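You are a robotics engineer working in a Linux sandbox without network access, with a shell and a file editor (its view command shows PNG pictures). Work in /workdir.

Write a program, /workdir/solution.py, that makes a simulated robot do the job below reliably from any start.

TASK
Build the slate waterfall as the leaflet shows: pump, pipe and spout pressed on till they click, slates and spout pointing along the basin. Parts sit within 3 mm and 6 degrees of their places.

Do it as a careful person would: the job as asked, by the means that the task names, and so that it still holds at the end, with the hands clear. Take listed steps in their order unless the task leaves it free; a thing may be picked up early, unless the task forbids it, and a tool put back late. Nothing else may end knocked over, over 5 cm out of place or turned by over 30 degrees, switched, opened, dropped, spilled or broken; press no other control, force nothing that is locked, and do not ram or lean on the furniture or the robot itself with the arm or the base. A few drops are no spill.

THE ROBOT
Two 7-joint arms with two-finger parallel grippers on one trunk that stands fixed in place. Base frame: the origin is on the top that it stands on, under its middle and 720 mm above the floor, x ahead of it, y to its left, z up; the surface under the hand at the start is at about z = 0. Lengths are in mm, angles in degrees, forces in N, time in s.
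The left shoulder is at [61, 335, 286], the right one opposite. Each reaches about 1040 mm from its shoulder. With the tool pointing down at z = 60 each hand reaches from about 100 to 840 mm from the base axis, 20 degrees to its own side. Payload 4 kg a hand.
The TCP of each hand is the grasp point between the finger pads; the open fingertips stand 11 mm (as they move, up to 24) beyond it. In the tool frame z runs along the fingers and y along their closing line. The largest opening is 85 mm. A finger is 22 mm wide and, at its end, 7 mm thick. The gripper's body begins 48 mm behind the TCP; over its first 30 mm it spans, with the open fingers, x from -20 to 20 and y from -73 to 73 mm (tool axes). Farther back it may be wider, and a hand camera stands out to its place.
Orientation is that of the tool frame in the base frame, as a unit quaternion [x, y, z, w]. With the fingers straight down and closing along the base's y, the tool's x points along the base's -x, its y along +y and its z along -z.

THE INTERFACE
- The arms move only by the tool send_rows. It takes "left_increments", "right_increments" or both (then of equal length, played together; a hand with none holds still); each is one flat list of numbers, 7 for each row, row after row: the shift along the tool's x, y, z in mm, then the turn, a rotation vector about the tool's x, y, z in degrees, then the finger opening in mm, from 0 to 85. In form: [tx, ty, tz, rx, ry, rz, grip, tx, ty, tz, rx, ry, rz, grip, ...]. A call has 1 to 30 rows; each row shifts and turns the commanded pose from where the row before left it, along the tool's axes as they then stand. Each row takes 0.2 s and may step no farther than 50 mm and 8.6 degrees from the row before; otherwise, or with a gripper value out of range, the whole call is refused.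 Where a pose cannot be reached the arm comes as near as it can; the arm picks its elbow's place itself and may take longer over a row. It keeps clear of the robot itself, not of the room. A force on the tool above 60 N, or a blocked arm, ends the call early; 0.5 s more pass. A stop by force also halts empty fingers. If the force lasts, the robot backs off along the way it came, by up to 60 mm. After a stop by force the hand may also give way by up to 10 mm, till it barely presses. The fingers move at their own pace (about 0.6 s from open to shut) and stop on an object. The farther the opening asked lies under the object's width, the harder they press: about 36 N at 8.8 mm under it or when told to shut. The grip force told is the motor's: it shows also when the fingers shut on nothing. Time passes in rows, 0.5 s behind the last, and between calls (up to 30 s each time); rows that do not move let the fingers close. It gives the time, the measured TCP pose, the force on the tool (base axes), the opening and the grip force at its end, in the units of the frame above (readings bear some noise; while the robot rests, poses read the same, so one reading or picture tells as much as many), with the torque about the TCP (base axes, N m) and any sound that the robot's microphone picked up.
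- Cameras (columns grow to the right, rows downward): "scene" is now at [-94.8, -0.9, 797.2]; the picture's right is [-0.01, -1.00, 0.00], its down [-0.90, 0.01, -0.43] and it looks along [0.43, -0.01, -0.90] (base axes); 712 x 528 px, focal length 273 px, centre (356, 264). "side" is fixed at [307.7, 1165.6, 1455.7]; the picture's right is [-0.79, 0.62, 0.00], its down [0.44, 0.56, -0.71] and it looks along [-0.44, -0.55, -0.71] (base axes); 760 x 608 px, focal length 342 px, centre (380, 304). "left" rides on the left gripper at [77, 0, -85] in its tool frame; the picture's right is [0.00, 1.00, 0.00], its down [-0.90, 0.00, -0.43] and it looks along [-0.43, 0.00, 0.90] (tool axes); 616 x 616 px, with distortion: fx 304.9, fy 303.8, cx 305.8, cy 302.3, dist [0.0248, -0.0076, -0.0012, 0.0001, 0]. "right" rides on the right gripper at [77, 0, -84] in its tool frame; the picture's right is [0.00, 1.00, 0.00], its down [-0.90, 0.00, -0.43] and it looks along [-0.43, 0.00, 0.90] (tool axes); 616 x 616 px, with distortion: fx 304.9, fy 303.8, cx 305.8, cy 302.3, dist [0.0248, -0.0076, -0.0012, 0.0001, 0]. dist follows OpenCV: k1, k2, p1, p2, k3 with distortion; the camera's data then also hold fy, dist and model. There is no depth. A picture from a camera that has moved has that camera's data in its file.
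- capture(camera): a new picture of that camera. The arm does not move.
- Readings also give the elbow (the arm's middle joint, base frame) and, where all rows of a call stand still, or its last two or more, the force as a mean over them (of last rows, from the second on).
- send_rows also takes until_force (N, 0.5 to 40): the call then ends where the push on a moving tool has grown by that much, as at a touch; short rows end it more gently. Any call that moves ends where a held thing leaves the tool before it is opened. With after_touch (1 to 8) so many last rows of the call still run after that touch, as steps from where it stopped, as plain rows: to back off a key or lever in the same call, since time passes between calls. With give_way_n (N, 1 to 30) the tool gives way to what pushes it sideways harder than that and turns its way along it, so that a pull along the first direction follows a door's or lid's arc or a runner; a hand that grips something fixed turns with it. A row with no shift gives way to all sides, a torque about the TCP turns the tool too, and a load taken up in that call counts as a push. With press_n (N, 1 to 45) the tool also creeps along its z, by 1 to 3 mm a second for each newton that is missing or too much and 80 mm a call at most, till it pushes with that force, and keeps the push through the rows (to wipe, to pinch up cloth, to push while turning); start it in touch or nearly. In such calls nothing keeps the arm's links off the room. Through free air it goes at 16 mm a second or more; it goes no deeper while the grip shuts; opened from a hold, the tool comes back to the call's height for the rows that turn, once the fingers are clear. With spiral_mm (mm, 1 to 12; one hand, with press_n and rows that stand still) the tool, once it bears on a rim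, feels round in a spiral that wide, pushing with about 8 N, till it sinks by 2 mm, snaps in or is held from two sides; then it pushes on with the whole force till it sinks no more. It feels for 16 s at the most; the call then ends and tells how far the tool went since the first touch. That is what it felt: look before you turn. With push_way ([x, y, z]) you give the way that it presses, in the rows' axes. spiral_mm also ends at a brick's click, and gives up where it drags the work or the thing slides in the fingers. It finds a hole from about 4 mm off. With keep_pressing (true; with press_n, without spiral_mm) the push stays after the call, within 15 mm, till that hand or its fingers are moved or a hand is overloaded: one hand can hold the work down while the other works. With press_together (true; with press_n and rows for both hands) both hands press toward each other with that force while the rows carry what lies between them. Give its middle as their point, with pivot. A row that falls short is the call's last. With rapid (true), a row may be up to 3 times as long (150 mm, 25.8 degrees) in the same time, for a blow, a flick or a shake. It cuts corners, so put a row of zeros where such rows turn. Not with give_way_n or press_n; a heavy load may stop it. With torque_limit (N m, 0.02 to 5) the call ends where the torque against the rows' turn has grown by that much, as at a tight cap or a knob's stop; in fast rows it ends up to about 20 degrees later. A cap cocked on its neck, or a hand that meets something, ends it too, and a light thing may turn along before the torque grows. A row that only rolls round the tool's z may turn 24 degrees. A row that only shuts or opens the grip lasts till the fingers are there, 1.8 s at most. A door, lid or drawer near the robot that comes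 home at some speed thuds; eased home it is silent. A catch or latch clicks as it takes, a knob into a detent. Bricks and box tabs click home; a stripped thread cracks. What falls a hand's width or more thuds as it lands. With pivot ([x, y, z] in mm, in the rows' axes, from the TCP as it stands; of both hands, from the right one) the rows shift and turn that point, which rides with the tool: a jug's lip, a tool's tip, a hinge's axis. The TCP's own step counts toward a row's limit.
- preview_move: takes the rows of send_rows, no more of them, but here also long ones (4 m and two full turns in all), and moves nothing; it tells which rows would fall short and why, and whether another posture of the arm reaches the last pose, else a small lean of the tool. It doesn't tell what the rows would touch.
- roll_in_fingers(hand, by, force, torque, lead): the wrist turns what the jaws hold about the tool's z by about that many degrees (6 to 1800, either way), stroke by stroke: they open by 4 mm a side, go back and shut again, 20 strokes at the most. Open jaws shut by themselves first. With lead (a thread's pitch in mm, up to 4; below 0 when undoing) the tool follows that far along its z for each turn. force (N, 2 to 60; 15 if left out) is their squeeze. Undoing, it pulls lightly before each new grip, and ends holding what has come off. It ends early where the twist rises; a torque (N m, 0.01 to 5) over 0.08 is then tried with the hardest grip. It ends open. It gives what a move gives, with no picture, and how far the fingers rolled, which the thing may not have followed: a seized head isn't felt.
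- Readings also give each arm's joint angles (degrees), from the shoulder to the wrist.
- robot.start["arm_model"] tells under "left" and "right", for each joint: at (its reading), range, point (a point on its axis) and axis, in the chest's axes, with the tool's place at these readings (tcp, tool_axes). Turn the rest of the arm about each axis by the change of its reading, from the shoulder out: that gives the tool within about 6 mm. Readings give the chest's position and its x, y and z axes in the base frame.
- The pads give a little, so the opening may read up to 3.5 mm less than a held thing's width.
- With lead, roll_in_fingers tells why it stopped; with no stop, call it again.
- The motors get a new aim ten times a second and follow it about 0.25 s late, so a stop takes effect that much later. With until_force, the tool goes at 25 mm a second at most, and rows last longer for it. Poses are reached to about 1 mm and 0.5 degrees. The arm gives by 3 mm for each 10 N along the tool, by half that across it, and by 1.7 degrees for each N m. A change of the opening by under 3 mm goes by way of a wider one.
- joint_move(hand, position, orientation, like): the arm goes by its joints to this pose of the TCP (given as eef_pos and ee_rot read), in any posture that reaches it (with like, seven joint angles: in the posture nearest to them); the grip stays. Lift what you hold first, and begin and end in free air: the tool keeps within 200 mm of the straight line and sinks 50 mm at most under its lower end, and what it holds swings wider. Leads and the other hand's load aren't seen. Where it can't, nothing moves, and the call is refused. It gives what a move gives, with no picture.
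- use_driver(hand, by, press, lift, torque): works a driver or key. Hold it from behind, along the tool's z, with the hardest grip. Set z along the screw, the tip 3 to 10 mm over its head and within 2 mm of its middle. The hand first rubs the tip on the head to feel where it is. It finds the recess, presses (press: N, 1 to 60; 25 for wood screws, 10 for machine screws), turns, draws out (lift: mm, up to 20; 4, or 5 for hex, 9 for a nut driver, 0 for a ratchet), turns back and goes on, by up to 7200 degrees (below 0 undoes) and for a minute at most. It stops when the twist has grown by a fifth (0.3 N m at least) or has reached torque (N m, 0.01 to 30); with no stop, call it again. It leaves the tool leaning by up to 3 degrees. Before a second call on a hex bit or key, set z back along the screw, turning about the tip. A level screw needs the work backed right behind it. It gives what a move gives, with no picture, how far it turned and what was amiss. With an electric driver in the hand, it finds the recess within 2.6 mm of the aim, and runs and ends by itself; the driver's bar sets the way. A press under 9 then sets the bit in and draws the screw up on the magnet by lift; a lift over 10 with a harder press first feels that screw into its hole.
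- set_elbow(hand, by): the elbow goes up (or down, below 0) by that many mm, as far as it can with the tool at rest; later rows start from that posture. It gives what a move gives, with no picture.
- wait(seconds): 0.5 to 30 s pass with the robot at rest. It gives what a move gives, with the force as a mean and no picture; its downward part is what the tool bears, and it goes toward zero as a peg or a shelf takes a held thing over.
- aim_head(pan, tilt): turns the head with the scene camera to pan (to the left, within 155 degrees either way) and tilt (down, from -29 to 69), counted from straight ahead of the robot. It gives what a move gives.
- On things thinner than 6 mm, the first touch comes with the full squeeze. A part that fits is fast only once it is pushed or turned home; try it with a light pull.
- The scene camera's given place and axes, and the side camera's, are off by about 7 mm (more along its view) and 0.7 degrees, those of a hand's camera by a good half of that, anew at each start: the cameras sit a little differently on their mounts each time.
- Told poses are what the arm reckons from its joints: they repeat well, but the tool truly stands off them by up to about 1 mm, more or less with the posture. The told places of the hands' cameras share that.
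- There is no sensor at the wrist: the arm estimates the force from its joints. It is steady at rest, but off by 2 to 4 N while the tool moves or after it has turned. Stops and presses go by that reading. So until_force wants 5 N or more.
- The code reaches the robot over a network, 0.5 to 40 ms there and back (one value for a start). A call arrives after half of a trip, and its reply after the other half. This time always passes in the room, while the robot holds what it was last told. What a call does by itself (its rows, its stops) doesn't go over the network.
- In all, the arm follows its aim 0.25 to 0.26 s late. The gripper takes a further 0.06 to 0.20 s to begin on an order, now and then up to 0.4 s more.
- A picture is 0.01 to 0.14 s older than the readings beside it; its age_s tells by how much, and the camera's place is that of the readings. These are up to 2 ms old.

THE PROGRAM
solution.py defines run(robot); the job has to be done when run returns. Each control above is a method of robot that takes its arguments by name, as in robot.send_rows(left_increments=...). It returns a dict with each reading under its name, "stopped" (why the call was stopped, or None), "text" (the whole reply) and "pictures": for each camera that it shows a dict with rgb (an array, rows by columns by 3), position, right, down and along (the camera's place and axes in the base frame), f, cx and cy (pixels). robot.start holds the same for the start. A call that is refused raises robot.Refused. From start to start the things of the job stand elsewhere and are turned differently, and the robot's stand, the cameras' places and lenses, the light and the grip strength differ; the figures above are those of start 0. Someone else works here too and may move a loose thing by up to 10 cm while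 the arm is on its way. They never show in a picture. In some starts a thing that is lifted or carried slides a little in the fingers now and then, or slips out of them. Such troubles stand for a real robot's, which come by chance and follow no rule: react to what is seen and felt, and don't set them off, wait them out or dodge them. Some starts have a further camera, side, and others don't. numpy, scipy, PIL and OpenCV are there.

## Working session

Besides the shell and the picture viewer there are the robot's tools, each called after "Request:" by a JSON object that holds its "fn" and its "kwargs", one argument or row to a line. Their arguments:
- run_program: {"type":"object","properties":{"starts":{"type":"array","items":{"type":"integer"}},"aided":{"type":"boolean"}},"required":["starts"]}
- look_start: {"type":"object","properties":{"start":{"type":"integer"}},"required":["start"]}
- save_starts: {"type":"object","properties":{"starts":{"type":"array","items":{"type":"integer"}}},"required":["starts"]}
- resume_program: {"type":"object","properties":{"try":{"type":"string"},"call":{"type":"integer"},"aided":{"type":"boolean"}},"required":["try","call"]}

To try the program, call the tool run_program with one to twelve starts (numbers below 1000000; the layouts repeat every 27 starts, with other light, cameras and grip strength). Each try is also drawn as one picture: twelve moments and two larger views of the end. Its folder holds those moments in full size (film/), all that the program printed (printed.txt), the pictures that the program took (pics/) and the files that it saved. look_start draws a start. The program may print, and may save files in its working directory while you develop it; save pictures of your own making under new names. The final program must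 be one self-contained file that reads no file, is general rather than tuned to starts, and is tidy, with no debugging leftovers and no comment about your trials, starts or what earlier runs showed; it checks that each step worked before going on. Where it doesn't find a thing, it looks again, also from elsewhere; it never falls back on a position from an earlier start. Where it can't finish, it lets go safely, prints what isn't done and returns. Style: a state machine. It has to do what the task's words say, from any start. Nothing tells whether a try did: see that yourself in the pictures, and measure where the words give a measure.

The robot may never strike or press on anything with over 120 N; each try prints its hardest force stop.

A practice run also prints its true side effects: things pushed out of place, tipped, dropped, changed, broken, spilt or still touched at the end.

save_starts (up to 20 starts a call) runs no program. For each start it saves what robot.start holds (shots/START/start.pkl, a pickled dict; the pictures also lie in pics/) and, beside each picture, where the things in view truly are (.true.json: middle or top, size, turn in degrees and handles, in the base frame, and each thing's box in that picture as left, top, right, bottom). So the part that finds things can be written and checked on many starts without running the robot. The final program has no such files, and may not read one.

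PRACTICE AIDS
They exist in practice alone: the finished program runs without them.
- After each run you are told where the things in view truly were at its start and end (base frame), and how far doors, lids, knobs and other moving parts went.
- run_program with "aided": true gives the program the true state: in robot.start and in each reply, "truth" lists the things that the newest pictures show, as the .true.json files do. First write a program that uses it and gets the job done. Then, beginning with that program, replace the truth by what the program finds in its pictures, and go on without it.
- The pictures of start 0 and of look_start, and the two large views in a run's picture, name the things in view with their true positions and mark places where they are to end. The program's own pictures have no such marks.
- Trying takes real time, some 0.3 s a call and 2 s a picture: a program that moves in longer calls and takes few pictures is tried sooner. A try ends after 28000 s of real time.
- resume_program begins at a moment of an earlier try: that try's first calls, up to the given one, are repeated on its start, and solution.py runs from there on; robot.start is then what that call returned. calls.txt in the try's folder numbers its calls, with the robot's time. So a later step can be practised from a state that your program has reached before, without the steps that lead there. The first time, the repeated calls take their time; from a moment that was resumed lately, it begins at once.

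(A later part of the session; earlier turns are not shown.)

```bash
cd /workdir; cat src/00_head.py src/80_machine.py
```

```text
"""Builds the slate waterfall of the leaflet with a two-armed robot.

Lengths are in mm, angles in degrees, poses are 4 x 4 matrices in the robot's base frame.
"""
import itertools
import re
from copy import copy
from dataclasses import dataclass, field, replace
from enum import Enum, auto
from functools import cache, cached_property

import cv2
import numpy as np
from scipy import ndimage
from scipy.optimize import least_squares
from scipy.sparse.csgraph import dijkstra
from scipy.spatial import ConvexHull
from scipy.spatial.transform import Rotation

HANDS = ("left", "right")
X_AXIS, Y_AXIS, Z_AXIS = np.eye(3)


class State(Enum):
    CLEAR_VIEW = auto()
    FIND_BENCH = auto()
    SURVEY = auto()
    CHOOSE = auto()
    LOCATE = auto()
    PLAN = auto()
    SHOVE = auto()
    DRAG = auto()
    PICK = auto()
    CARRY = auto()
    AIM = auto()
    LOWER = auto()
    PRESS = auto()
    RELEASE = auto()
    VERIFY = auto()
    SET_DOWN = auto()
    FIND_BASIN = auto()
    PRESS_AGAIN = auto()
    REVIEW = auto()
    RECOVER = auto()
    WIND_UP = auto()
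    DONE = auto()


# ---------------------------------------------------------------- the job

HEAD_AIMS = ((0, 62), (-40, 55), (40, 55), (0, 45), (-80, 55), (80, 55))
NUDGES = ((0, 0), (1.1, 0), (-1.1, 0), (0, 1.1), (0, -1.1), (2.2, 0), (-2.2, 0))
TOUCH = 12.0                    # the push (N) at which a careful move ends
PRESSES = (25.0, 38.0)          # the pushes (N) tried on a part that has to click
MOST_SETBACKS = 10


class Builder:
    """The state machine. Each state is a method that returns the next state, or raises a Setback."""

    def __init__(self, robot):
        self.cell = Cell(robot)
        self.planner = Planner(self.cell)
        self.part = self.cell.basin     # the thing being worked on
        self.arm = self.cell.arms[0]
        self.basin_spot = None
        self.transfer = None
        self.aside = []                 # better places for the part, if it can't go straight to its seat
        self.goal = None

    def run(self, state=State.CLEAR_VIEW):
        while state is not State.DONE:
            try:
                state = getattr(self, state.name.lower())()
            except (Setback, self.cell.robot.Refused) as setback:
                print(f"{state.name}: {setback}")
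                state = State.RECOVER

    # -- getting to know the bench

    def clear_view(self):
        """Draws the hands in, as far as that is safe in an unknown room."""
        for arm in self.cell.arms:
            arm.draw_in(310)
            arm.shy_from(UNKNOWN_ROOM)
            arm.raise_elbow()
        for arm in self.cell.arms:
            tucked = arm.waiting_posture(0, 220, 220)
            in_sight = length((arm.chain.places(tucked)[0] - arm.pose[:3, 3])[:2]) > 90
            if in_sight and not self.cell.follow_route(arm, tucked):
                arm.draw_in(230)
                self.cell.follow_route(arm, tucked)
            arm.rest = arm.joints
        return State.FIND_BENCH

    def find_bench(self):
        cell = self.cell
        for aim in (None, *HEAD_AIMS):
            if aim:
                cell.robot.aim_head(pan=aim[0], tilt=aim[1])
            view = cell.look()
            board, score = find_board(view)
            if score > 0.35:
                # Of the board's two headings, the right one leaves the robot standing on the furniture, not in it.
                cell.board = min((board @ half for half in spins(2)),
                                 key=lambda pose: abs(Boxes(furniture(pose)).clearance(np.array([[0, 0, 100.0]]), 100, 200)))
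                cell.doubt = 25.0
                cell.head.white = board_colour([view], cell.board)
                self.basin_spot = find_basin_spot(cell.basin, [view], cell.board)
                if self.basin_spot is not None:
                    return State.SURVEY
        raise Setback("the board with the basin is not in sight")

    def survey(self):
        """Calibrates the hand cameras on the basin, and looks where the parts are."""
        cell, views = self.cell, []
        points = carry(cell.board, SURVEY_POINTS)
        arms = [arm for arm in cell.arms if length(arm.chain.shoulder - self.basin_spot) < 850]
        if not arms:
            raise Setback("the basin is out of reach")
        levels = []
        for arm in arms:
            if len(arms) > 1:
                cell.make_room(cell.other(arm))
            views += self.calibrate_camera(arm)
            levels.append(cell.basin.pose[2, 3])
            cell.board[2, 3] = np.mean(levels)
            for point in points:
                if arm is min(arms, key=lambda one: length(one.chain.shoulder - point)):
                    views += cell.views_of(point, 370, 1, arms=[arm])
        cell.board = max(fit_edges(BOARD_SHAPE, cell.board @ shift(x), views, (30, 20, 12, 6, 3, 2), cell.occluders(), spread=STANDING)
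                         for x in (0, -40, 40)).pose
        cell.doubt = 0.0
        doubtful = []
        for part in cell.kit:
            fit = cell.sighting(part, views)
            if fit.score > SURE:
                cell.note(part, fit.pose, views)
            else:
                doubtful.append(part)
        for part in doubtful:
            fit = cell.sighting(part, views)
            if not (fit.score > MAYBE and cell.inspect(part, carry(fit.pose, part.shape.middle))):
                cell.search(part, cell.board[:3, 3])
        cell.surveyed = True
        for arm in arms:
            cell.make_room(arm)
        return State.CHOOSE

    def calibrate_camera(self, arm):
        cell, views = self.cell, []
        distance = (330, 280, 380)[cell.basin.setbacks % 3]
        while len(views) < 9 and (view := cell.look_at(arm, self.basin_spot, distance, views[-4:], 28, rolled=True)):
            views.append(view)
            if len(views) > 4:
                arm.mount.white = board_colour(views, cell.board)
                pose = calibrate(arm.mount, cell.basin, views[-6:], cell.board)
                if pose is not None:
                    cell.move_basin(pose)
                    return views
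        raise Setback(f"the {arm.name} hand's pictures of the basin disagree")

    # -- taking a part

    def choose(self):
        cell = self.cell
        if sum(arm.clicks for arm in cell.arms) < sum(part.clicks for part in cell.kit if part.fitted):
            return State.PRESS_AGAIN
        waiting = [part for part in cell.kit if not part.fitted]
        if not waiting:
            return State.REVIEW
        self.part = waiting[0]
        return State.LOCATE

    def locate(self):
        cell, part = self.cell, self.part
        point = cell.board[:3, 3].copy() if part.pose is None else part.middle
        if not cell.inspect(part, point):
            part.pose, cell.surveyed = None, False
            found = cell.search(part, point)
            cell.surveyed = True
            if not found:
                part.setbacks += MOST_SETBACKS // 3
                raise Setback(f"the {part.name} is nowhere to be seen")
        return State.PLAN

    def plan(self):
        plan = self.planner.best_plan(self.part)
        if plan is None:
            raise Setback(f"the {self.part.name} can't be taken where it lies")
        self.part, self.transfer, self.aside = plan.part, plan.transfer, plan.places
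        return plan.state

    def approach(self):
        """Brings the open fingers to the part, whose place is checked on the way; gives the pose they came from."""
        cell, part, transfer = self.cell, self.part, self.transfer
        arm = self.arm = transfer.arm
        arm.set_fingers(transfer.opening)
        if not cell.travel(arm, transfer.joints):
            raise Setback(f"there is no clear way to the {part.name}")
        fit = fit_edges(part.shape, transfer.lies, [cell.look(arm)], others=cell.occluders(part), spread=(2, 2, 0.7, 0.5, 0.5, 3))
        if fit.score < LIKELY:
            raise Setback(f"the {part.name} is no longer where it was")
        part.pose = fit.pose
        grasp = part.pose @ transfer.tool
        before = grasp @ shift(z=-back_off(part, transfer))
        arm.slide(before)
        if arm.slide(grasp, 5, until_force=TOUCH)["stopped"]:
            arm.slide(grasp, 3, until_force=TOUCH)
        if gap(arm.pose, grasp)[0] > 4:
            self.back_out(before)
        return before

    def back_out(self, before):
        self.arm.set_fingers(self.transfer.opening)
        self.arm.slide(before, 10)
        self.part.failed_grasps.append(before)
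        raise Setback(f"the fingers did not get to the {self.part.name}")

    def shove(self):
        before = self.approach()
        arm, back = self.arm, inverse(self.arm.aim) @ before
        arm.slide(self.aside[0] @ self.transfer.tool, 5, until_force=TOUCH)
        arm.slide(between(arm.aim, before, 3 / gap(arm.aim, before)[0]) @ back, 10)
        self.part.pose = self.aside[0]
        return self.count_detour()

    def drag(self):
        before = self.approach()
        arm, back = self.arm, inverse(self.arm.aim) @ before
        rise = (self.aside[0] - self.part.pose)[2, 3]
        arm.set_fingers(0)
        arm.slide(shift(z=HOP) @ arm.aim, 5)
        arm.slide(shift(z=HOP - rise) @ self.aside[0] @ self.transfer.tool, 5, until_force=TOUCH)
        arm.slide(shift(z=rise - HOP - 2) @ arm.aim, 3, until_force=TOUCH)
        arm.set_fingers(self.transfer.opening)
        arm.slide(arm.aim @ back, 10)
        self.part.pose = self.aside[0]
        return self.count_detour()

    def pick(self):
        before = self.approach()
        cell, part, arm = self.cell, self.part, self.arm
        arm.set_fingers(0)
        if abs(arm.width - self.transfer.width + 1) > 4:
            self.back_out(before)
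        hold = inverse(self.transfer.tool)
        hold[[0, 2], 3] += (inverse(arm.pose) @ part.pose @ self.transfer.tool)[[0, 2], 3]
        arm.load, arm.hold, arm.held_width = part, Fit(1, hold), arm.width
        seat = cell.basin.pose @ part.seat
        at_seat = length((part.pose - seat)[:2, 3]) < 30
        lay = part.pose
        arm.slide(shift(z=max(LIFT, at_seat * (seat[2, 3] + part.hover - lay[2, 3]))) @ arm.pose, 10)
        cell.look(arm)
        if arm.hold.score < MAYBE or gap(arm.hold.pose, hold)[0] > 6:
            arm.slide(arm.holding_at(shift(z=-2) @ lay), 4, until_force=TOUCH)
            self.let_go()
            raise Setback(f"the {part.name} did not sit well in the fingers")
        return State.SET_DOWN if self.aside else State.CARRY

    # -- fitting it

    def bring_over(self, goals, height):
        """Takes the load to that height over the handiest of the goals; tells whether that could be done."""
        cell, arm = self.cell, self.arm
        if not goals:
            return False
        grip = Grip(inverse(arm.hold.pose), arm.width, 0.0, True)
        (joints,), (costs,) = place_options(cell.space(arm), arm.load, goals, height, [grip], grace=2)
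        for index in np.argsort(costs + np.abs(joints - arm.joints).max(axis=1) / 400)[:3]:
            self.goal = goals[index]
            if np.isfinite(costs[index]) and cell.travel(arm, joints[index]):
                return True
        return False

    def carry(self):
        if self.arm.hold.score > MAYBE and self.bring_over(self.cell.seats(self.part), self.part.hover):
            return State.AIM
        return State.SET_DOWN

    def aim(self):
        """Measures where the part has to go, with the same camera and turn of the hand as the part itself."""
        cell, part = self.cell, self.part
        seat = inverse(cell.basin.pose) @ self.goal
        views = cell.peek(self.arm, carry(cell.basin.pose, part.mouth))
        if not cell.track_basin(views):
            return State.FIND_BASIN
        self.goal = cell.basin.pose @ seat
        if part.guide is not None:
            mouth = carry(cell.basin.pose, part.mouth)
            fit = fit_edges(part.guide.shape, part.guide.pose, views, (5, 3, 2, 2), cell.occluders(part.guide), shift(*mouth),
                            (1.5, 1.5, 1, 0.5, 0.5, 0.3))
            if fit.score < MAYBE:
                raise Setback(f"the {part.guide.name} does not show in its place")
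            self.goal = shift(*carry(fit.pose @ inverse(part.guide.pose), mouth) - mouth) @ self.goal
        return State.LOWER

    def check_hold(self, touched=False):
        self.cell.look(self.arm, touched)
        if self.arm.hold.score < MAYBE:
            self.withdraw("does not show in the fingers")

    def withdraw(self, reason):
        """Raises the load clear of its guide, and gives this attempt up."""
        self.arm.slide(shift(z=max(0, self.goal[2, 3] + self.part.hover - self.part.pose[2, 3])) @ self.arm.pose, 8)
        raise Setback(f"the {self.part.name} {reason}")

    def height_left(self):
        """How far the highest corner of the load is over where it has to end, by a new picture."""
        self.check_hold(touched=True)
        corners = self.part.shape.corners
        return (carry(self.part.pose, corners) - carry(self.goal, corners))[:, 2].max()

    def steer(self, pose, pace, **options):
        """Moves the load straight to the pose, however it now sits in the fingers."""
        arm, target = self.arm, self.arm.holding_at(pose)
        if not self.cell.space(arm).allows_slide(target):
            self.withdraw("has turned too far in the fingers")
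        if "blocked" in str(arm.slide(target, pace, **options)["stopped"]):
            self.withdraw("can't be lowered, as the arm is blocked")

    def lower(self):
        """Lowers the part to its seat; where it is caught, it is raised a little and tried a hair to the side."""
        part, arm = self.part, self.arm
        across = turn(Z_AXIS, heading(arm.pose[:3, 1]) - 90)
        self.steer(shift(z=part.hover) @ self.goal, 15)
        if part.hover > part.entry + 25:
            self.steer(shift(z=part.entry + 12) @ self.goal, 5, until_force=TOUCH)
        self.check_hold()
        clear = part.entry + 4
        for nudge in NUDGES:
            goal = shift(*carry(across, (*nudge, 0))) @ self.goal
            self.steer(shift(z=clear) @ goal, 6)
            for height in [part.entry - 6] * bool(part.threads and clear > part.entry) + [-2.5]:
                self.steer(shift(z=height) @ goal, 5 if part.threads else 3, until_force=TOUCH)
                left = 0.0 if self.clicked() else self.height_left()
                if left > max(height + 3, min(part.entry / 2, 5.5)):
                    break
            else:
                return State.PRESS if part.clicks else State.RELEASE
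            clear = left + 4
            arm.slide(shift(z=5) @ arm.pose, 5)
        return self.withdraw("does not go down to its seat")

    def clicked(self):
        """Whether one more joint was heard to close than the fitted parts account for."""
        cell = self.cell
        return self.part.clicks and sum(arm.clicks for arm in cell.arms) > sum(part.clicks for part in cell.kit if part.fitted)

    def press(self):
        for force in PRESSES:
            if not self.clicked():
                self.arm.push_down(force)
        return State.RELEASE if self.clicked() else self.withdraw("does not click")

    def let_go(self):
        arm, part = self.arm, self.arm.load
        grip = Grip(inverse(arm.hold.pose), arm.width, 0.0, True)
        arm.load = None
        arm.set_fingers(grip.width + RELEASE)
        arm.slide(arm.pose @ shift(z=-back_off(part, grip)), 12)

    def release(self):
        self.let_go()
        return State.VERIFY

    def seen_in_place(self, part, views):
        """Whether the pictures show the part on its seat; if they show it near there, its pose is noted."""
        cell = self.cell
        seat = cell.basin.pose @ part.seat
        angles = range(-18, 19, 6) if len(part.twins) == 1 else (0,)
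        fit = max(fit_edges(part.shape, seat @ turn(Z_AXIS, angle), views, (8, 5, 3, 2), cell.occluders(part), seat,
                            (3, 3, 3, 2, 2, 10)) for angle in angles)
        if fit.score < (LIKELY + SURE) / 2:
            return False
        part.pose = fit.pose
        distance, angle = part.misplacement(fit.pose, seat)
        return distance < 2.8 and angle < 4.5

    def verify(self):
        cell, part = self.cell, self.part
        point = carry(cell.basin.pose @ part.seat, part.shape.middle)
        views = cell.views_of(point, 165 + part.shape.radius, 2, slant=20, arms=[self.arm])
        if not cell.track_basin(views):
            return State.FIND_BASIN
        part.fitted = self.seen_in_place(part, views)
        if not part.fitted:
            print(f"the {part.name} is not on its seat")
        return State.CHOOSE if part.fitted else self.count_detour()

    # -- when it does not go straight

    def put_on_board(self):
        """Stands the load on a free spot of the board."""
        cell, arm, part = self.cell, self.arm, self.arm.load
        choices = self.aside, self.planner.free_places(part), self.planner.free_places(part, part.sides)
        if not any(self.bring_over(places, LIFT) for places in choices):
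            raise Setback(f"there is no place to put the {part.name} down")
        cell.look(arm)
        arm.slide(arm.holding_at(shift(z=15) @ self.goal), 10)
        arm.slide(arm.holding_at(shift(z=-2.5) @ self.goal), 3, until_force=TOUCH)
        self.let_go()

    def set_down(self):
        self.put_on_board()
        return self.count_detour()

    def count_detour(self):
        self.part.setbacks += 1
        return State.CHOOSE if self.part.setbacks < MOST_SETBACKS else State.WIND_UP

    def find_basin(self):
        """Looks from higher up where the basin has got to."""
        cell, arm = self.cell, self.arm
        arm.slide(shift(z=max(0, cell.board[2, 3] + PIPE_TOP + 45 - arm.pose[2, 3])) @ arm.aim, 10, until_force=TOUCH)
        cell.surveyed = False
        views = cell.views_of(cell.basin.middle, 340, 2) or [cell.look(arm)]
        cell.surveyed = True
        cell.track_basin(views, find_rim(views, cell.basin.pose))
        raise Setback("the basin was not where it had been")

    def press_again(self):
        """Presses on the top of the column of parts that click, with shut fingers."""
        cell, arm = self.cell, self.arm
        self.part = [part for part in cell.kit if part.fitted and part.clicks][-1]
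        top = carry(self.part.pose, (0, 0, self.part.shape.corners[:, 2].max()))
        tools = np.array([shift(*top) @ spin @ TOOL_DOWN @ shift(z=-fingertip(0)) for spin in spins(8)])
        arm.set_fingers(0)
        joints, strain = cell.space(arm).reach(np.stack([shift(z=30) @ tools, tools], axis=1), arm.balls())
        best, clicks = np.argmin(strain + np.abs(joints - arm.joints).max(axis=1) / 100), arm.clicks
        if np.isfinite(strain[best]) and cell.travel(arm, joints[best]):
            arm.slide(tools[best], 4, until_force=TOUCH)
            arm.push_down(PRESSES[-1])
            arm.slide(shift(z=30) @ tools[best], 10)
        if arm.clicks <= clicks:
            self.part.setbacks += MOST_SETBACKS // 3
            raise Setback(f"the {self.part.name} does not click again")
        return State.CHOOSE

    def recover(self):
        cell, part, arm = self.cell, self.part, self.arm
        part.setbacks += 1
        if part.setbacks >= MOST_SETBACKS:
            return State.WIND_UP
        if part is cell.basin:
            return State.CLEAR_VIEW
        if arm.load is not None:
            cell.look(arm, touched=True)
            return State.SET_DOWN if self.aside or part.setbacks % 2 == 0 else State.CARRY
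        space, back = cell.space(arm), arm.pose @ shift(z=-LIFT)
        if space.hand_room([arm.pose], arm.balls())[0] < 5 and space.allows_slide(back):
            arm.slide(back, 10, until_force=TOUCH)
        if part.fitted or part.pose is None:
            return State.CHOOSE
        part.pose = cell.on_floor(part, part.pose)
        return State.VERIFY if length((part.pose - cell.basin.pose @ part.seat)[:2, 3]) < 10 else State.CHOOSE

    # -- the end

    def review(self):
        """A last look at all that can still be seen. What is amiss and has nothing on top of it is taken up again."""
        cell = self.cell
        views = cell.views_of(carry(cell.basin.pose, (-15, 0, 110)), 280, 3, slant=25, arms=[self.arm])
        if not cell.track_basin(views):
            return State.FIND_BASIN
        amiss = [part for part in cell.kit if part.seat[2, 3] + part.entry > LEDGE + 1 and not self.seen_in_place(part, views)]
        for part in amiss:
            if part.clicks or not part.threads:
                self.part, part.fitted = part, False
                part.setbacks += MOST_SETBACKS // 3
                return State.VERIFY if part.setbacks < MOST_SETBACKS else State.WIND_UP
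        for part in amiss:
            part.fitted = False
        return State.WIND_UP

    def unload(self):
        """Puts the load on the board or, failing that, on whatever is under it."""
        try:
            self.put_on_board()
        finally:
            if self.arm.load is not None:
                self.arm.slide(self.arm.holding_at(self.cell.on_floor(self.arm.load, self.arm.load.pose)), 4, until_force=TOUCH)
                self.let_go()

    def wind_up(self):
        """Lets go of what is held, clears the hands and tells what is not done."""
        cell = self.cell
        steps = [self.unload] * (self.arm.load is not None)
        steps += [lambda arm=arm: cell.park(arm) for arm in cell.arms]
        for step in steps:
            try:
                step()
            except (Setback, cell.robot.Refused) as setback:
                print(setback)
        missing = [part.name for part in cell.kit if not part.fitted]
        print(f"Not done: {', '.join(missing)}." if missing else "The waterfall is built.")
        return State.DONE


def run(robot):
    Builder(robot).run()
```

```bash
cd /workdir; cat src/50_arm.py
```

```text
# ---------------------------------------------------------------- moving an arm

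class Setback(Exception):
    """A step did not work out; the state machine takes stock and tries again."""


class Arm:
    """One arm: its readings, straight moves, planned moves and pictures."""

    def __init__(self, name, robot, readings):
        self.name, self.robot, self.readings = name, robot, readings
        chest = shift(*readings["chest position"])
        chest[:3, :3] = np.array(readings["chest axes"]).T
        self.chain = Chain(readings["arm_model"][name], chest)
        self.mount = Mount()
        self.camera = inverse(self.pose) @ View(readings["pictures"][name], self.mount).told
        self.aim = self.pose        # the pose that it was last told to take
        self.rest = self.joints     # the posture that it waits in while the other arm works
        self.refusals = []          # the postures halfway along the moves that the robot would not make
        self.stops = []             # the postures in which something was in its way
        self.clicks = 0             # the joints that were heard to snap shut, less those that came apart
        self.opening = 85.0
        self.load = None            # the part in the fingers
        self.hold = None            # its fit in the tool frame
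        self.held_width = 0.0

    def reading(self, key):
        return np.array(self.readings[f"{self.name}_{key}"], float)

    @property
    def pose(self):
        pose = shift(*self.reading("eef_pos"))
        pose[:3, :3] = Rotation.from_quat(self.reading("ee_rot")).as_matrix()
        return pose

    @property
    def joints(self):
        return self.reading("joint angles")

    @property
    def width(self):
        return float(self.reading("width"))

    @property
    def resting(self):
        return max(gap(*self.chain.forward([self.joints, self.rest])[0])) < 15

    def balls(self):
        """Balls that fill the hand and what it holds."""
        if self.load is None:
            return hand_balls(self.opening)
        load = self.load.balls()
        return np.vstack([hand_balls(self.width), np.c_[carry(self.hold.pose, load[:, :3]), load[:, 3]]])

    def column(self, margin=0):
        shoulder = self.chain.shoulder
        return [beam(shoulder * [1, 1, 0], shoulder, 49 + margin), beam(shoulder, shoulder, 72 + margin)]

    def body(self):
        """The arm at rest, as an obstacle for the other one."""
        tools, points, _ = self.chain.forward(self.rest)
        links = [beam(points[0, a], points[0, b], radius) for a, b, radius in ((1, 3, 60), (3, 3, 85), (3, 5, 60), (5, 6, 60))]
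        return self.column(12) + links + [(tools[0], (-60, -80, -180), (105, 80, 25))]

    def waiting_posture(self, swing_out, reach, height):
        """The posture with the hand down, that far from the shoulder and swung outward by that angle."""
        x, y, _ = self.chain.shoulder
        pose = shift(x, y, height) @ turn(Z_AXIS, np.sign(y) * swing_out) @ shift(reach) @ turn(Z_AXIS, 180) @ TOOL_DOWN
        return self.chain.postures([pose])[0][0]

    @cached_property
    def ring_road(self):
        return np.array([self.waiting_posture(angle, reach, height) for angle in range(-75, 76, 25)
                         for reach, height in ((230, 230), (260, 310), (370, 215))])

    def solids(self):
        """The corners of convex pieces that hide from another camera what the arm hides."""
        tools, points, _ = self.chain.forward(self.joints)
        joints = [self.chain.shoulder * [1, 1, 0], *points[0, [1, 3, 5]], carry(tools[0], (0, 0, -110))]
        links = [np.vstack([a + 52 * SIGHT_LINES, b + 52 * SIGHT_LINES]) for a, b in zip(joints, joints[1:])]
        return links + [carry(tools[0], piece) for piece in (*hand_solids(self.width), block(30, 100, -50, 50, -180, -85))]

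    def picture(self):
        """A picture from the hand, whose camera is taken to ride exactly with the tool."""
        view = View(self.robot.capture(camera=self.name)["pictures"][self.name], self.mount)
        view.told[:3, 3] = self.pose[:3, 3] - view.told[:3, :3] @ inverse(self.camera)[:3, 3]
        view.cover([carry(self.pose, piece) for piece in hand_solids(self.width)])
        return view

    def note(self, reply):
        self.readings.update(reply)
        if reply["stopped"] or max(gap(self.aim, self.pose)) > 8:
            self.aim = self.pose
        for line in reply["text"].splitlines():
            if line.startswith("heard:"):
                self.clicks += len(re.findall("snap|click", line)) - line.count("pop")
        if self.load is not None:
            self.load.pose = self.pose @ self.hold.pose
            if self.width < self.held_width - 7:
                part, self.load = self.load, None
                self.set_fingers(self.held_width + RELEASE)
                raise Setback(f"the {part.name} slipped out of the fingers")
        return reply

    def holding_at(self, pose):
        """The tool's pose that puts the load at the given one."""
        return pose @ inverse(self.hold.pose)

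    def play(self, steps, **options):
        """Moves the aim by the steps, each a pose in the tool frame, till something stops the arm."""
        for first in range(0, len(steps), 30):
            rows = []
            for step in steps[first:first + 30]:
                rows += [*step[:3, 3].tolist(), *turn_vector(step).tolist(), self.opening]
                self.aim = self.aim @ step
            reply = self.note(self.robot.send_rows(**{f"{self.name}_increments": rows}, **options))
            if reply["stopped"]:
                break
        return reply

    def slide(self, target, pace=25.0, **options):
        """Moves in a straight line, by `pace` mm a row at the most."""
        distance, angle = gap(self.aim, target)
        count = int(max(distance / pace, angle / 6)) + 1
        poses = [between(self.aim, target, i / count) for i in range(count + 1)]
        return self.play([inverse(a) @ b for a, b in zip(poses, poses[1:])], **options)

    def draw_in(self, reach):
        """Moves the hand level toward the shoulder, till it is within that reach of it or has come 100 mm."""
        outward = (self.pose[:3, 3] - self.chain.shoulder) * [1, 1, 0]
        self.slide(shift(*-unit(outward) * np.clip(length(outward) - reach, 0, 100)) @ self.pose)

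    def shy_from(self, boxes):
        """Moves the hand a short way level, if that takes the arm clear of the boxes."""
        steps = np.vstack([ring(radius, 0, sides=12) for radius in (0, 25, 50, 75)])
        joints, reached = self.chain.solve([shift(*step) @ self.pose for step in steps], [self.joints] * len(steps))
        room = Boxes(boxes).clearance(*arm_balls(*self.chain.forward(joints)[1:]), 25)
        self.slide(shift(*steps[np.argmax(room - length(steps) / 5 - 100 * ~reached)]) @ self.pose, 15)

    def raise_elbow(self):
        self.note(self.robot.set_elbow(hand=self.name, by=300))
        self.rest = self.joints

    def push_down(self, force):
        self.play([np.eye(4)] * 3, press_n=force, push_way=(-self.pose[2, :3]).tolist())
        self.aim = self.pose

    def set_fingers(self, opening):
        self.opening = float(np.clip(opening, 0, 85))
        return self.play([np.eye(4)])

    def swing_to(self, joints):
        tool = self.chain.forward(joints)[0][0]
        reply = self.robot.joint_move(hand=self.name, position=tool[:3, 3].tolist(), like=joints.tolist(),
                                      orientation=Rotation.from_matrix(tool[:3, :3]).as_quat().tolist())
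        self.aim = tool
        return self.note(reply)


class Space:
    """What one arm has to keep clear of, and the postures and routes that do so."""

    def __init__(self, arm, robot_boxes, boxes):
        self.arm, self.chain = arm, arm.chain
        self.robot, self.surroundings = Boxes(robot_boxes), Boxes(boxes)
        self.for_hand = Boxes(robot_boxes + boxes + arm.column())

    def hand_room(self, tools, balls):
        return self.for_hand.clearance(*placed_balls(tools, balls))

    def track_room(self, tracks, balls):
        """The hand's least clearance along each track, from whose last pose but one the search goes outward."""
        room = np.full(len(tracks), np.inf)
        for tools in np.roll(tracks.swapaxes(0, 1), 2, axis=0):
            open_ = room > -3
            room[open_] = np.minimum(room[open_], self.hand_room(tools[open_], balls))
        return room

    def link_rooms(self, joints, balls):
        """Clearance of the links from the surroundings, and of the links and the hand from the robot itself."""
        tools, points, axes = self.chain.forward(joints)
        centres, radii = placed_balls(tools, balls)
        shoulder, upper = points[:, None, 1], points[:, None, 3] - points[:, None, 1]
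        share = np.clip(np.sum((centres - shoulder) * upper, axis=2) / np.sum(upper * upper, axis=2), 0, 1)
        own = (length(centres - shoulder - share[..., None] * upper) - radii - 75).min(axis=1)
        links = arm_balls(points, axes)
        return np.c_[self.surroundings.clearance(*links), np.minimum(self.robot.clearance(*links), own)]

    def rooms(self, joints, balls):
        return np.c_[self.hand_room(self.chain.forward(joints)[0], balls), self.link_rooms(joints, balls)]

    def room(self, joints, balls):
        return self.rooms(joints, balls).min(axis=1)

    def reach(self, tracks, balls):
        """For each track of tool poses: the posture to begin it in, and the strain of following it."""
        tracks = np.asarray(tracks)
        first, strain = np.zeros((len(tracks), 7)), np.full(len(tracks), np.inf)
        for elbow_turn, bend in ((0, 60), (0, -40), (35, 60), (-35, 60)):
            open_ = np.flatnonzero(np.isinf(strain))
            if not len(open_):
                break
            joints, good = self.chain.postures(tracks[open_, 0], elbow_turn, bend)
            first[open_], worst = joints, np.zeros(len(open_))
            for k in range(tracks.shape[1]):
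                before = joints
                joints, reached = self.chain.solve(tracks[open_, k], before, rounds=10)
                room = self.link_rooms(joints, balls).min(axis=1)
                slack = np.minimum(joints - self.chain.low, self.chain.high - joints).min(axis=1)
                good &= reached & (room > 4) & (np.abs(joints - before).max(axis=1) < 40) & (joints[:, 3] > 14)
                worst = np.maximum(worst, np.clip(1 - slack / 8, 0, 1) + np.clip(1 - room / 20, 0, 1)
                                   + np.clip(2 - joints[:, 3] / 20, 0, 2) + np.clip(1 - np.abs(joints[:, 5]) / 15, 0, 1))
            strain[open_[good]] = worst[good] + abs(elbow_turn) / 70
        return first, strain

    def allows_slide(self, target):
        """Whether the arm can take the tool straight to the target, with its links clear and no joint whipping round."""
        joints, balls = self.arm.joints[None], hand_balls(60)
        needed = np.minimum(self.link_rooms(joints, balls), 4) - 6
        for share in np.linspace(0.125, 1, 8):
            before = joints
            joints, reached = self.chain.solve([between(self.arm.pose, target, share)], before, rounds=10)
            if not reached[0] or np.abs(joints - before).max() > 20 or np.any(self.link_rooms(joints, balls) < needed):
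                return False
        return True

    def route(self, goal, balls, margin=14.0):
        """The postures to pass through on the way to the goal, or None."""
        start = self.arm.joints
        end_rooms = np.minimum(self.rooms([start, goal], balls) - 1.5, margin)
        end_points = self.chain.places([start, goal])
        barred = self.arm.refusals + [stop for stop in self.arm.stops if np.abs(stop - [start, goal]).max(axis=1).min() > 12]

        def clear(joints):
            away = length(self.chain.places(joints)[:, None] - end_points)
            needed = np.minimum((end_rooms + 0.15 * away[..., None]).min(axis=1), margin)
            return np.all(self.rooms(joints, balls) >= needed, axis=1)

        def passable(a, b):
            joints = np.linspace(a, b, int(np.abs(b - a) @ [12, 12, 9, 9, 5, 6, 2] / 25) + 3)
            tried = any(np.abs(joints - posture).max(axis=1).min() < 10 for posture in barred)
            return not tried and clear(joints[1::8]).all() and clear(joints).all()

        if passable(start, goal):
            return self.legs(start, goal)
        nodes = self.waypoints(start, goal)
        nodes = np.vstack([start, goal, nodes[clear(nodes)]])
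        points = self.chain.places(nodes)
        costs = np.abs(nodes[:, None] - nodes).max(axis=2) + length(points[:, None] - points) / 8 + 25
        passed = set()
        for failures in range(600):
            previous = dijkstra(costs, indices=1, return_predecessors=True)[1]
            if previous[0] < 0:
                break
            path = [0]
            while path[-1] != 1:
                path.append(previous[path[-1]])
            for a, b in itertools.pairwise(path):
                if (a, b) not in passed and not passable(nodes[a], nodes[b]):
                    # Legs that run close beside a barred one are tried later.
                    near_a, near_b = (np.exp(-(length(points - points[end]) / 90) ** 2) for end in (a, b))
                    costs += (4 + failures / 4) * (np.outer(near_a, near_b) + np.outer(near_b, near_a))
                    costs[a, b] = costs[b, a] = np.inf
                    break
                passed.add((a, b))
            else:
                return [posture for a, b in itertools.pairwise(path) for posture in self.legs(nodes[a], nodes[b])]
        return None

    def legs(self, a, b):
        """Splits a move of the joints till the tool keeps near the straight line in each piece."""
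        points = self.chain.places(np.linspace(a, b, 15))
        stray = length(points - np.linspace(points[0], points[-1], 15)).max()
        if stray < 75 and points[:, 2].min() > points[[0, -1], 2].min() - 35:
            return [b]
        return self.legs(a, (a + b) / 2) + self.legs((a + b) / 2, b)

    def waypoints(self, start, goal):
        """Postures above the ends and along the way between them, and some close around the shoulder."""
        seeds, targets = [], []
        for share in (0, 0.25, 0.5, 0.75, 1):
            joints = start + share * (goal - start)
            tool = self.chain.forward(joints)[0][0]
            sideways = [(0, 0), (70, 0), (-70, 0), (0, 70), (0, -70), (-150, 0)]
            moved = [shift(x, y, rise) @ tool for rise in (-40, 0, 35, 75, 120, 170) for x, y in sideways]
            targets += moved + [tool @ shift(z=-back) for back in (40, 100)]
            seeds += [joints] * (len(targets) - len(seeds))
        around = self.arm.ring_road.copy()
        around[:, 6] = (start[6] + goal[6]) / 2
        return np.vstack([self.chain.solve(targets, seeds, rounds=12)[0], around])
```

```bash
cd /workdir; cat src/70_cell.py; ls runs/018_start118 runs/018_start118/*; cat runs/018_start118/calls.txt | cut -c1-300 | head -12; cat dev/k6.py
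```

```text
# ---------------------------------------------------------------- the robot at the bench

LINE_OF_SIGHT = unit((-0.08, 0, 1))     # through the middle of what the fingers leave of the picture, in the tool frame
VIEWING_TURNS = np.array([side @ turn(Y_AXIS, lean) @ roll @ TOOL_DOWN for lean in (0, 22, 40, 55)
                          for side in spins(8 if lean else 1) for roll in spins(8)])
WAITING_WAYS = ((115, 290, 310), (85, 290, 310), (55, 290, 310), (0, 220, 220), (-20, 230, 220))
SURVEY_POINTS = [(x, -40, 0) for x in (-130, -380, 130, 390)]
SEARCH_POINTS = [(x, y, 0) for y in (-220, 60) for x in (-420, -210, 0, 210, 420)]


class Cell:
    """Both arms, the cameras, and what is known of the things around them."""

    def __init__(self, robot):
        self.robot, self.readings = robot, dict(robot.start)
        self.arms = [Arm(name, robot, self.readings) for name in HANDS]
        self.head = Mount()
        self.basin, self.kit = make_basin(), make_kit()
        self.board = None
        self.doubt = 0.0                # how far off the board's pose may be
        self.surveyed = False           # whether all that stands on the bench is known

    # -- what is where

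    def other(self, arm):
        return self.arms[1 - self.arms.index(arm)]

    def arms_for(self, point):
        """The arms whose cameras are calibrated: empty hands first, then the one nearer to the point."""
        return sorted((arm for arm in self.arms if arm.mount.calibrated),
                      key=lambda arm: (arm.load is not None, length(arm.chain.shoulder - point)))

    def things(self, *without):
        """The basin and the parts whose places are known, but for those in a hand."""
        without += tuple(arm.load for arm in self.arms)
        return [part for part in (self.basin, *self.kit) if part.pose is not None and part not in without]

    def obstacles(self, *without):
        return [box for part in self.things(*without) for box in part.obstacles()]

    def occluders(self, *without):
        return [(part.shape, part.pose) for part in self.things(*without)] + [(RACK_SHAPE, self.board)]

    def space(self, arm, *without):
        boxes = self.obstacles(*without) + (UNKNOWN_ROOM if self.board is None else furniture(self.board, self.doubt))
        if self.board is not None and not self.surveyed:
            boxes.append((self.board, (-465, -230, 0), (465, 160, 145), self.doubt))
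        return Space(arm, [TRUNK] + self.other(arm).body(), boxes)

    def room_at(self, point, *without):
        """How far the point is from the known things."""
        return Boxes([TRUNK] + self.obstacles(*without)).clearance(point[None], 0)

    def floor_under(self, points):
        """The height of whatever a loose part at each of the points would be lying on."""
        boxes = [(self.board, *box) for box in SUPPORTS] + self.obstacles(*(part for part in self.kit if not part.fitted))
        return np.maximum(top_of(boxes, points), self.board[2, 3] + BOARD[0][2])

    def on_floor(self, part, pose):
        """The pose, raised or lowered till the part's lowest corner is on the floor."""
        return shift(z=self.floor_under(carry(pose, part.shape.middle)) - carry(pose, part.shape.corners)[:, 2].min()) @ pose

    def ground(self):
        """A grid of points over the bench."""
        xs, ys = np.meshgrid(np.arange(-480, 541, GROUND_STEP), np.arange(-380, 191, GROUND_STEP))
        points = carry(self.board, np.stack([xs, ys, 0 * xs], axis=-1))
        points[..., 2] = self.floor_under(points)
        return points

    def seats(self, part):
        return [self.basin.pose @ part.seat @ twin for twin in part.twins]

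    def move_basin(self, pose):
        """Notes a new pose of the basin, and of all that is fitted to it."""
        for part in (self.basin, *self.kit):
            if part.fitted:
                part.pose = pose @ part.seat

    # -- moving

    def follow_route(self, arm, joints, margin=14.0):
        """Takes the arm to a posture by a clear route; tells whether there was one."""
        arm.refusals = []
        while len(arm.refusals) < 12 and (route := self.space(arm).route(joints, arm.balls(), margin)):
            try:
                for posture in route:
                    before = arm.joints
                    if arm.swing_to(posture)["stopped"]:
                        arm.stops.append(arm.joints)
                        arm.swing_to(before)
                        raise Setback(f"the {arm.name} arm was stopped on its way")
                return True
            except self.robot.Refused:
                arm.refusals.append((arm.joints + posture) / 2)
        return False

    def park(self, arm):
        if not (arm.resting or self.follow_route(arm, arm.rest) or self.follow_route(arm, arm.rest, margin=3.0)):
            raise Setback(f"the {arm.name} arm has no clear way back")

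    def travel(self, arm, joints):
        self.park(self.other(arm))
        return self.follow_route(arm, joints)

    def make_room(self, arm):
        """Lets the arm wait swung outward, as far as there is room for that."""
        postures = np.array([arm.waiting_posture(*way) for way in WAITING_WAYS] + [arm.rest])
        arm.rest = postures[np.argmax(np.minimum(self.space(arm).room(postures, arm.balls()), 15))]

    # -- looking

    def look(self, arm=None, touched=False):
        """A picture from a hand, or else from the head, with the robot and its loads left out."""
        view = View(self.robot.capture(camera="scene")["pictures"]["scene"], self.head) if arm is None else arm.picture()
        if arm is not None and arm.load is not None:
            arm.hold = fit_held(arm.load, arm.hold, view.told @ inverse(arm.camera), view, self.occluders(), touched)
            arm.load.pose = arm.pose @ arm.hold.pose
            view.cover([carry(arm.load.pose, corners) for corners, _ in arm.load.shape.solids])
        view.cover([piece for one in self.arms for piece in one.solids()])
        return view

    def look_at(self, arm, point, distance, earlier=(), slant=0.0, rolled=False):
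        """A picture of the point from about that far and that slant, and from another side than the earlier ones."""
        farther = np.repeat([1.0, 1.35, 1.9], len(VIEWING_TURNS))
        tools = np.tile(VIEWING_TURNS, (3, 1, 1))
        sights = tools[:, :3, :3] @ LINE_OF_SIGHT
        eyes = point - distance * farther[:, None] * sights
        tools[:, :3, 3] = eyes - tools[:, :3, :3] @ arm.camera[:3, 3]
        costs = ((np.degrees(np.arccos(-sights[:, 2])) - slant) / 22) ** 2 + 4 * (farther - 1)
        for view in earlier:
            costs += 4 * np.clip(1 - length(sights - unit(point - view.eye)) / 0.5, 0, 1)
            costs += 4 * rolled * np.clip(tools[:, :3, 1] @ view.pose[:3, 0], 0, 1)
        for part in self.things():
            into = inverse(part.pose)
            if length(part.middle - point) > 15:
                costs += 4 * part.shape.hides(carry(into, eyes), carry(into, point), 8)
        space, balls = self.space(arm), arm.balls()
        free = space.hand_room(tools, balls) > 22
        joints, strain = space.reach(tools[free, None], balls)
        costs = costs[free] + strain + np.abs(joints - arm.joints).max(axis=1) / 70
        for index in np.argsort(costs)[:5]:
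            if np.isfinite(costs[index]) and self.travel(arm, joints[index]):
                return self.look(arm)
        return None

    def views_of(self, point, distance, count, slant=0.0, arms=None):
        """Pictures of the point, by the first of the arms that can take them."""
        views = []
        for arm in arms or self.arms_for(point):
            while len(views) < count and (view := self.look_at(arm, point, distance, views, slant)):
                views.append(view)
        return views

    def peek(self, arm, point):
        """Pictures of the point past the load, from side steps of the hand as far apart as will do."""
        here, start, view = arm.aim, arm.joints, self.look(arm)
        steps = np.vstack([ring(radius, 0, sides=12) for radius in (15, 30, 45, 60, 80)])
        space, balls = self.space(arm), arm.balls()
        good = view.shows(view.project(point + ring(9, 0, sides=8) - steps[:, None]), 40).all(axis=1)
        for share in (0.33, 0.66, 1):
            joints, reached = arm.chain.solve([shift(*step * share) @ here for step in steps], [start] * len(steps))
            good &= reached & (space.room(joints, balls) > 5)
        for shape, pose in self.occluders():
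            good &= ~shape.hides(carry(inverse(pose), view.eye + steps), carry(inverse(pose), point + 2 * Z_AXIS))
        steps = np.vstack([steps[good], np.zeros(3)])
        baselines = length(np.cross(steps[:, None] - steps, unit(point - view.eye)))
        efforts = np.r_[length(steps[:-1]), 150]
        views = [view]
        for index in set(np.unravel_index(np.argmax(3 * np.minimum(baselines, 60) - efforts - efforts[:, None]), baselines.shape)):
            if steps[index].any():
                arm.slide(shift(*steps[index]) @ here, 15)
                views.append(self.look(arm))
        return views

    # -- finding

    def plausibility(self, part):
        """Rates poses of a loose part: it neither floats nor sinks into something, and mostly it stands upright."""
        solid = Boxes([(self.board, np.add(low, (0, 0, -100)), high) for low, high in SUPPORTS])
        anything = Boxes(furniture(self.board) + self.obstacles(part))

        def rate(pose):
            points = carry(pose, part.shape.points[part.shape.sharp])
            amiss = max(-solid.clearance(points, 0), anything.clearance(points, 0), 3) - 3
            upright = np.interp(tilt(pose), (0, 0.3, 90), (1, 0.95, 0.9))
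            return np.exp(-(amiss / 10) ** 2) * upright * (self.room_at(carry(pose, part.shape.middle), part) > 2)
        return rate

    def sighting(self, part, views, near=(), away_from=()):
        """The likeliest place of the part in the pictures."""
        others, plausible, best = self.occluders(part), self.plausibility(part), Fit(0.0, None)
        spots = [spot for spot in likely_spots(part.shape, views, self.ground())[:20]
                 if self.room_at(spot, part) > 0 and all(length(spot - point) > 50 for point in away_from)] if views else []
        for spot in [*near, *spots[:6]] if views else ():
            best = max(best, identify(part, views, spot, self.floor_under(spot), others, plausible))
            if best.score > SURE:
                break
        return best

    def note(self, part, pose, views):
        """Notes where the pictures show the part. If it is all but level and all but on the floor, it stands on it."""
        shape = part.shape
        if part.reversible and tilt(pose) > 90:
            pose = pose @ about(shape.middle, turn(X_AXIS, 180))
        level = levelled(pose, shape.middle)
        standing = self.on_floor(part, level)
        if tilt(pose) < 3 and gap(level, standing)[0] < 6:
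            pose = fit_edges(shape, standing, views, (4, 3, 2), self.occluders(part), spread=STANDING).pose
        part.pose = pose

    def inspect(self, part, point):
        """Looks for the part from close by the point; tells whether it was found."""
        for _ in range(3):
            views = self.views_of(point, 135 + 1.3 * part.shape.radius, 2, slant=22)
            fit = self.sighting(part, views, near=[point])
            if fit.score < MAYBE:
                break
            before, point = point, carry(fit.pose, part.shape.middle)
            if fit.score > LIKELY and length(point - before) < 45:
                self.note(part, fit.pose, views)
                return True
        return False

    def search(self, part, around):
        """Looks all over the bench, beginning around a point; tells whether the part was found."""
        def by_distance(points):
            return sorted(carry(self.board, points), key=lambda point: length(point - around))

        mistaken = []
        for point in [around] + by_distance(SURVEY_POINTS) + by_distance(SEARCH_POINTS):
            fit = self.sighting(part, self.views_of(point, 330, 1), away_from=mistaken)
            if fit.score > (MAYBE + LIKELY) / 2:
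                mistaken.append(carry(fit.pose, part.shape.middle))
                if self.inspect(part, mistaken[-1]):
                    return True
        return False

    def track_basin(self, views, guess=None):
        """Brings the basin's pose up to date; tells whether the pictures show it about where it was, or at the guess."""
        def fit_from(pose, reaches):
            return fit_edges(self.basin.shape, pose, views, reaches, self.occluders(self.basin), spread=(30, 30, 1, 0.01, 0.01, 30))

        guess = self.basin.pose if guess is None else guess
        fit = fit_from(guess, (9, 6, 4, 2, 2))
        if fit.score < SURE:
            fit = max(fit, *(fit_from(guess @ shift(*step), (20, 12, 6, 4, 2, 2)) for step in ring(9, 0, sides=6)))
        if fit.score > LIKELY:
            self.move_basin(fit.pose)
        return fit.score > LIKELY


runs/018_start118/calls.txt
runs/018_start118/film.png
runs/018_start118/log.pkl
runs/018_start118/printed.txt
runs/018_start118/solution.py
runs/018_start118/trace.txt

runs/018_start118:
calls.txt
film
film.png
log.pkl
pics
printed.txt
solution.py
trace.txt

runs/018_start118/film:
00_0s.png
01_6s.png
02_12s.png
03_12s.png
04_18s.png
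05_23s.png
06_29s.png
07_30s.png
08_36s.png
09_36s.png
10_45s.png
11_49s.png

runs/018_start118/pics:
000_left.json
000_left.png
000_right.json
000_right.png
000_scene.json
000_scene.png
000_side.json
000_side.png
023_scene.json
023_scene.png
030_right.json
030_right.png
1 2.1 s send_rows
2 3.0 s send_rows
3 6.4 s set_elbow
4 7.7 s send_rows
5 9.4 s send_rows
6 10.2 s set_elbow
7 12.0 s joint_move
8 13.4 s joint_move
9 14.3 s send_rows
10 16.0 s send_rows
11 17.0 s set_elbow
12 17.7 s send_rows
from layouts import *
class F:
    class Refused(Exception): pass
    def __init__(s,n):
        s.start=pickle.load(open(f'/workdir/shots/{n}/start.pkl','rb')); s.r=dict(s.start,text='',stopped=None); s.a={h:Arm(h,None,s.r) for h in HANDS}; s.path={h:[[s.a[h].joints]] for h in HANDS}; s.kind={h:'0' for h in HANDS}
    def set(s,h,qs,kind):
        q=qs[-1]; s.path[h].append(qs); s.kind[h]+=kind; T=s.a[h].chain.forward(q)[0][0]; s.r[h+'_joint angles']=q; s.r[h+'_eef_pos']=T[:3,3].round(1); s.r[h+'_ee_rot']=Rotation.from_matrix(T[:3,:3]).as_quat(); return dict(s.r)
    def joint_move(s,hand,position,orientation,like): return s.set(hand,np.linspace(s.a[hand].joints,like,20),'j')
    def set_elbow(s,hand,by):
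        a=s.a[hand]; qs=[a.joints]
        for t in np.linspace(a.joints[2],0,8): qs.append(a.chain.solve([a.pose],[qs[-1]],t)[0][0])
        return s.set(hand,qs,'e')
    def send_rows(s,**k):
        h='left' if 'left_increments' in k else 'right'; T=s.a[h].pose; qs=[s.a[h].joints]
        for row in np.reshape(k[h+'_increments'],(-1,7)):
            T=T@twist(row); qs.append(s.a[h].chain.solve([T],[qs[-1]])[0][0])
        return s.set(h,qs,'s')
for n in map(int,sys.argv[1:]):
    f=F(n); B=Builder(f); B.clear_view()
    T=[t for g in glob.glob(f'/workdir/shots/{n}/pics/*.true.json') for t in json.load(open(g))['things'] if 'centre' in t]; basin=true_pose(T,'basin')
    if basin is None: basin=shift(710,-347,-31)@turn(Z_AXIS,180)
    c=B.cell; rng=np.random.default_rng(n); c.board=basin@shift(85,0,0)@shift(*rng.uniform(-12,12,3)); c.doubt=25; spot=carry(basin,(0,0,28)); c.look=lambda *a,**k:True
    arms=[a for a in c.arms if length(a.chain.shoulder-spot)<850]
    for a in arms:
        if len(arms)>1: c.make_room(c.other(a))
        try:
            if not c.look_at(a,spot,330,[],28,rolled=True): print(n,a.name,'NOT LOOKED')
        except Setback as e: print(n,'NOT',e)
    bx=Boxes(furniture(basin@shift(85,0,0)))
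    for h in HANDS:
        ch=f.a[h].chain; r=[bx.clearance(*arm_balls(*ch.forward(np.array(q))[1:]),100) for q in f.path[h]]; tucked=np.abs(f.a[h].joints-f.a[h].waiting_posture(0,220,220)).max()<5
        if min(x.min() for x in r)<12 or not tucked: print(n,f'L{n%27}',h[0],np.round(f.start[h+'_eef_pos']),' '.join(f'{k}{x.min():.0f}>{x[-1]:.0f}' for k,x in zip(f.kind[h],r)),'' if tucked else 'NOT TUCKED')
```

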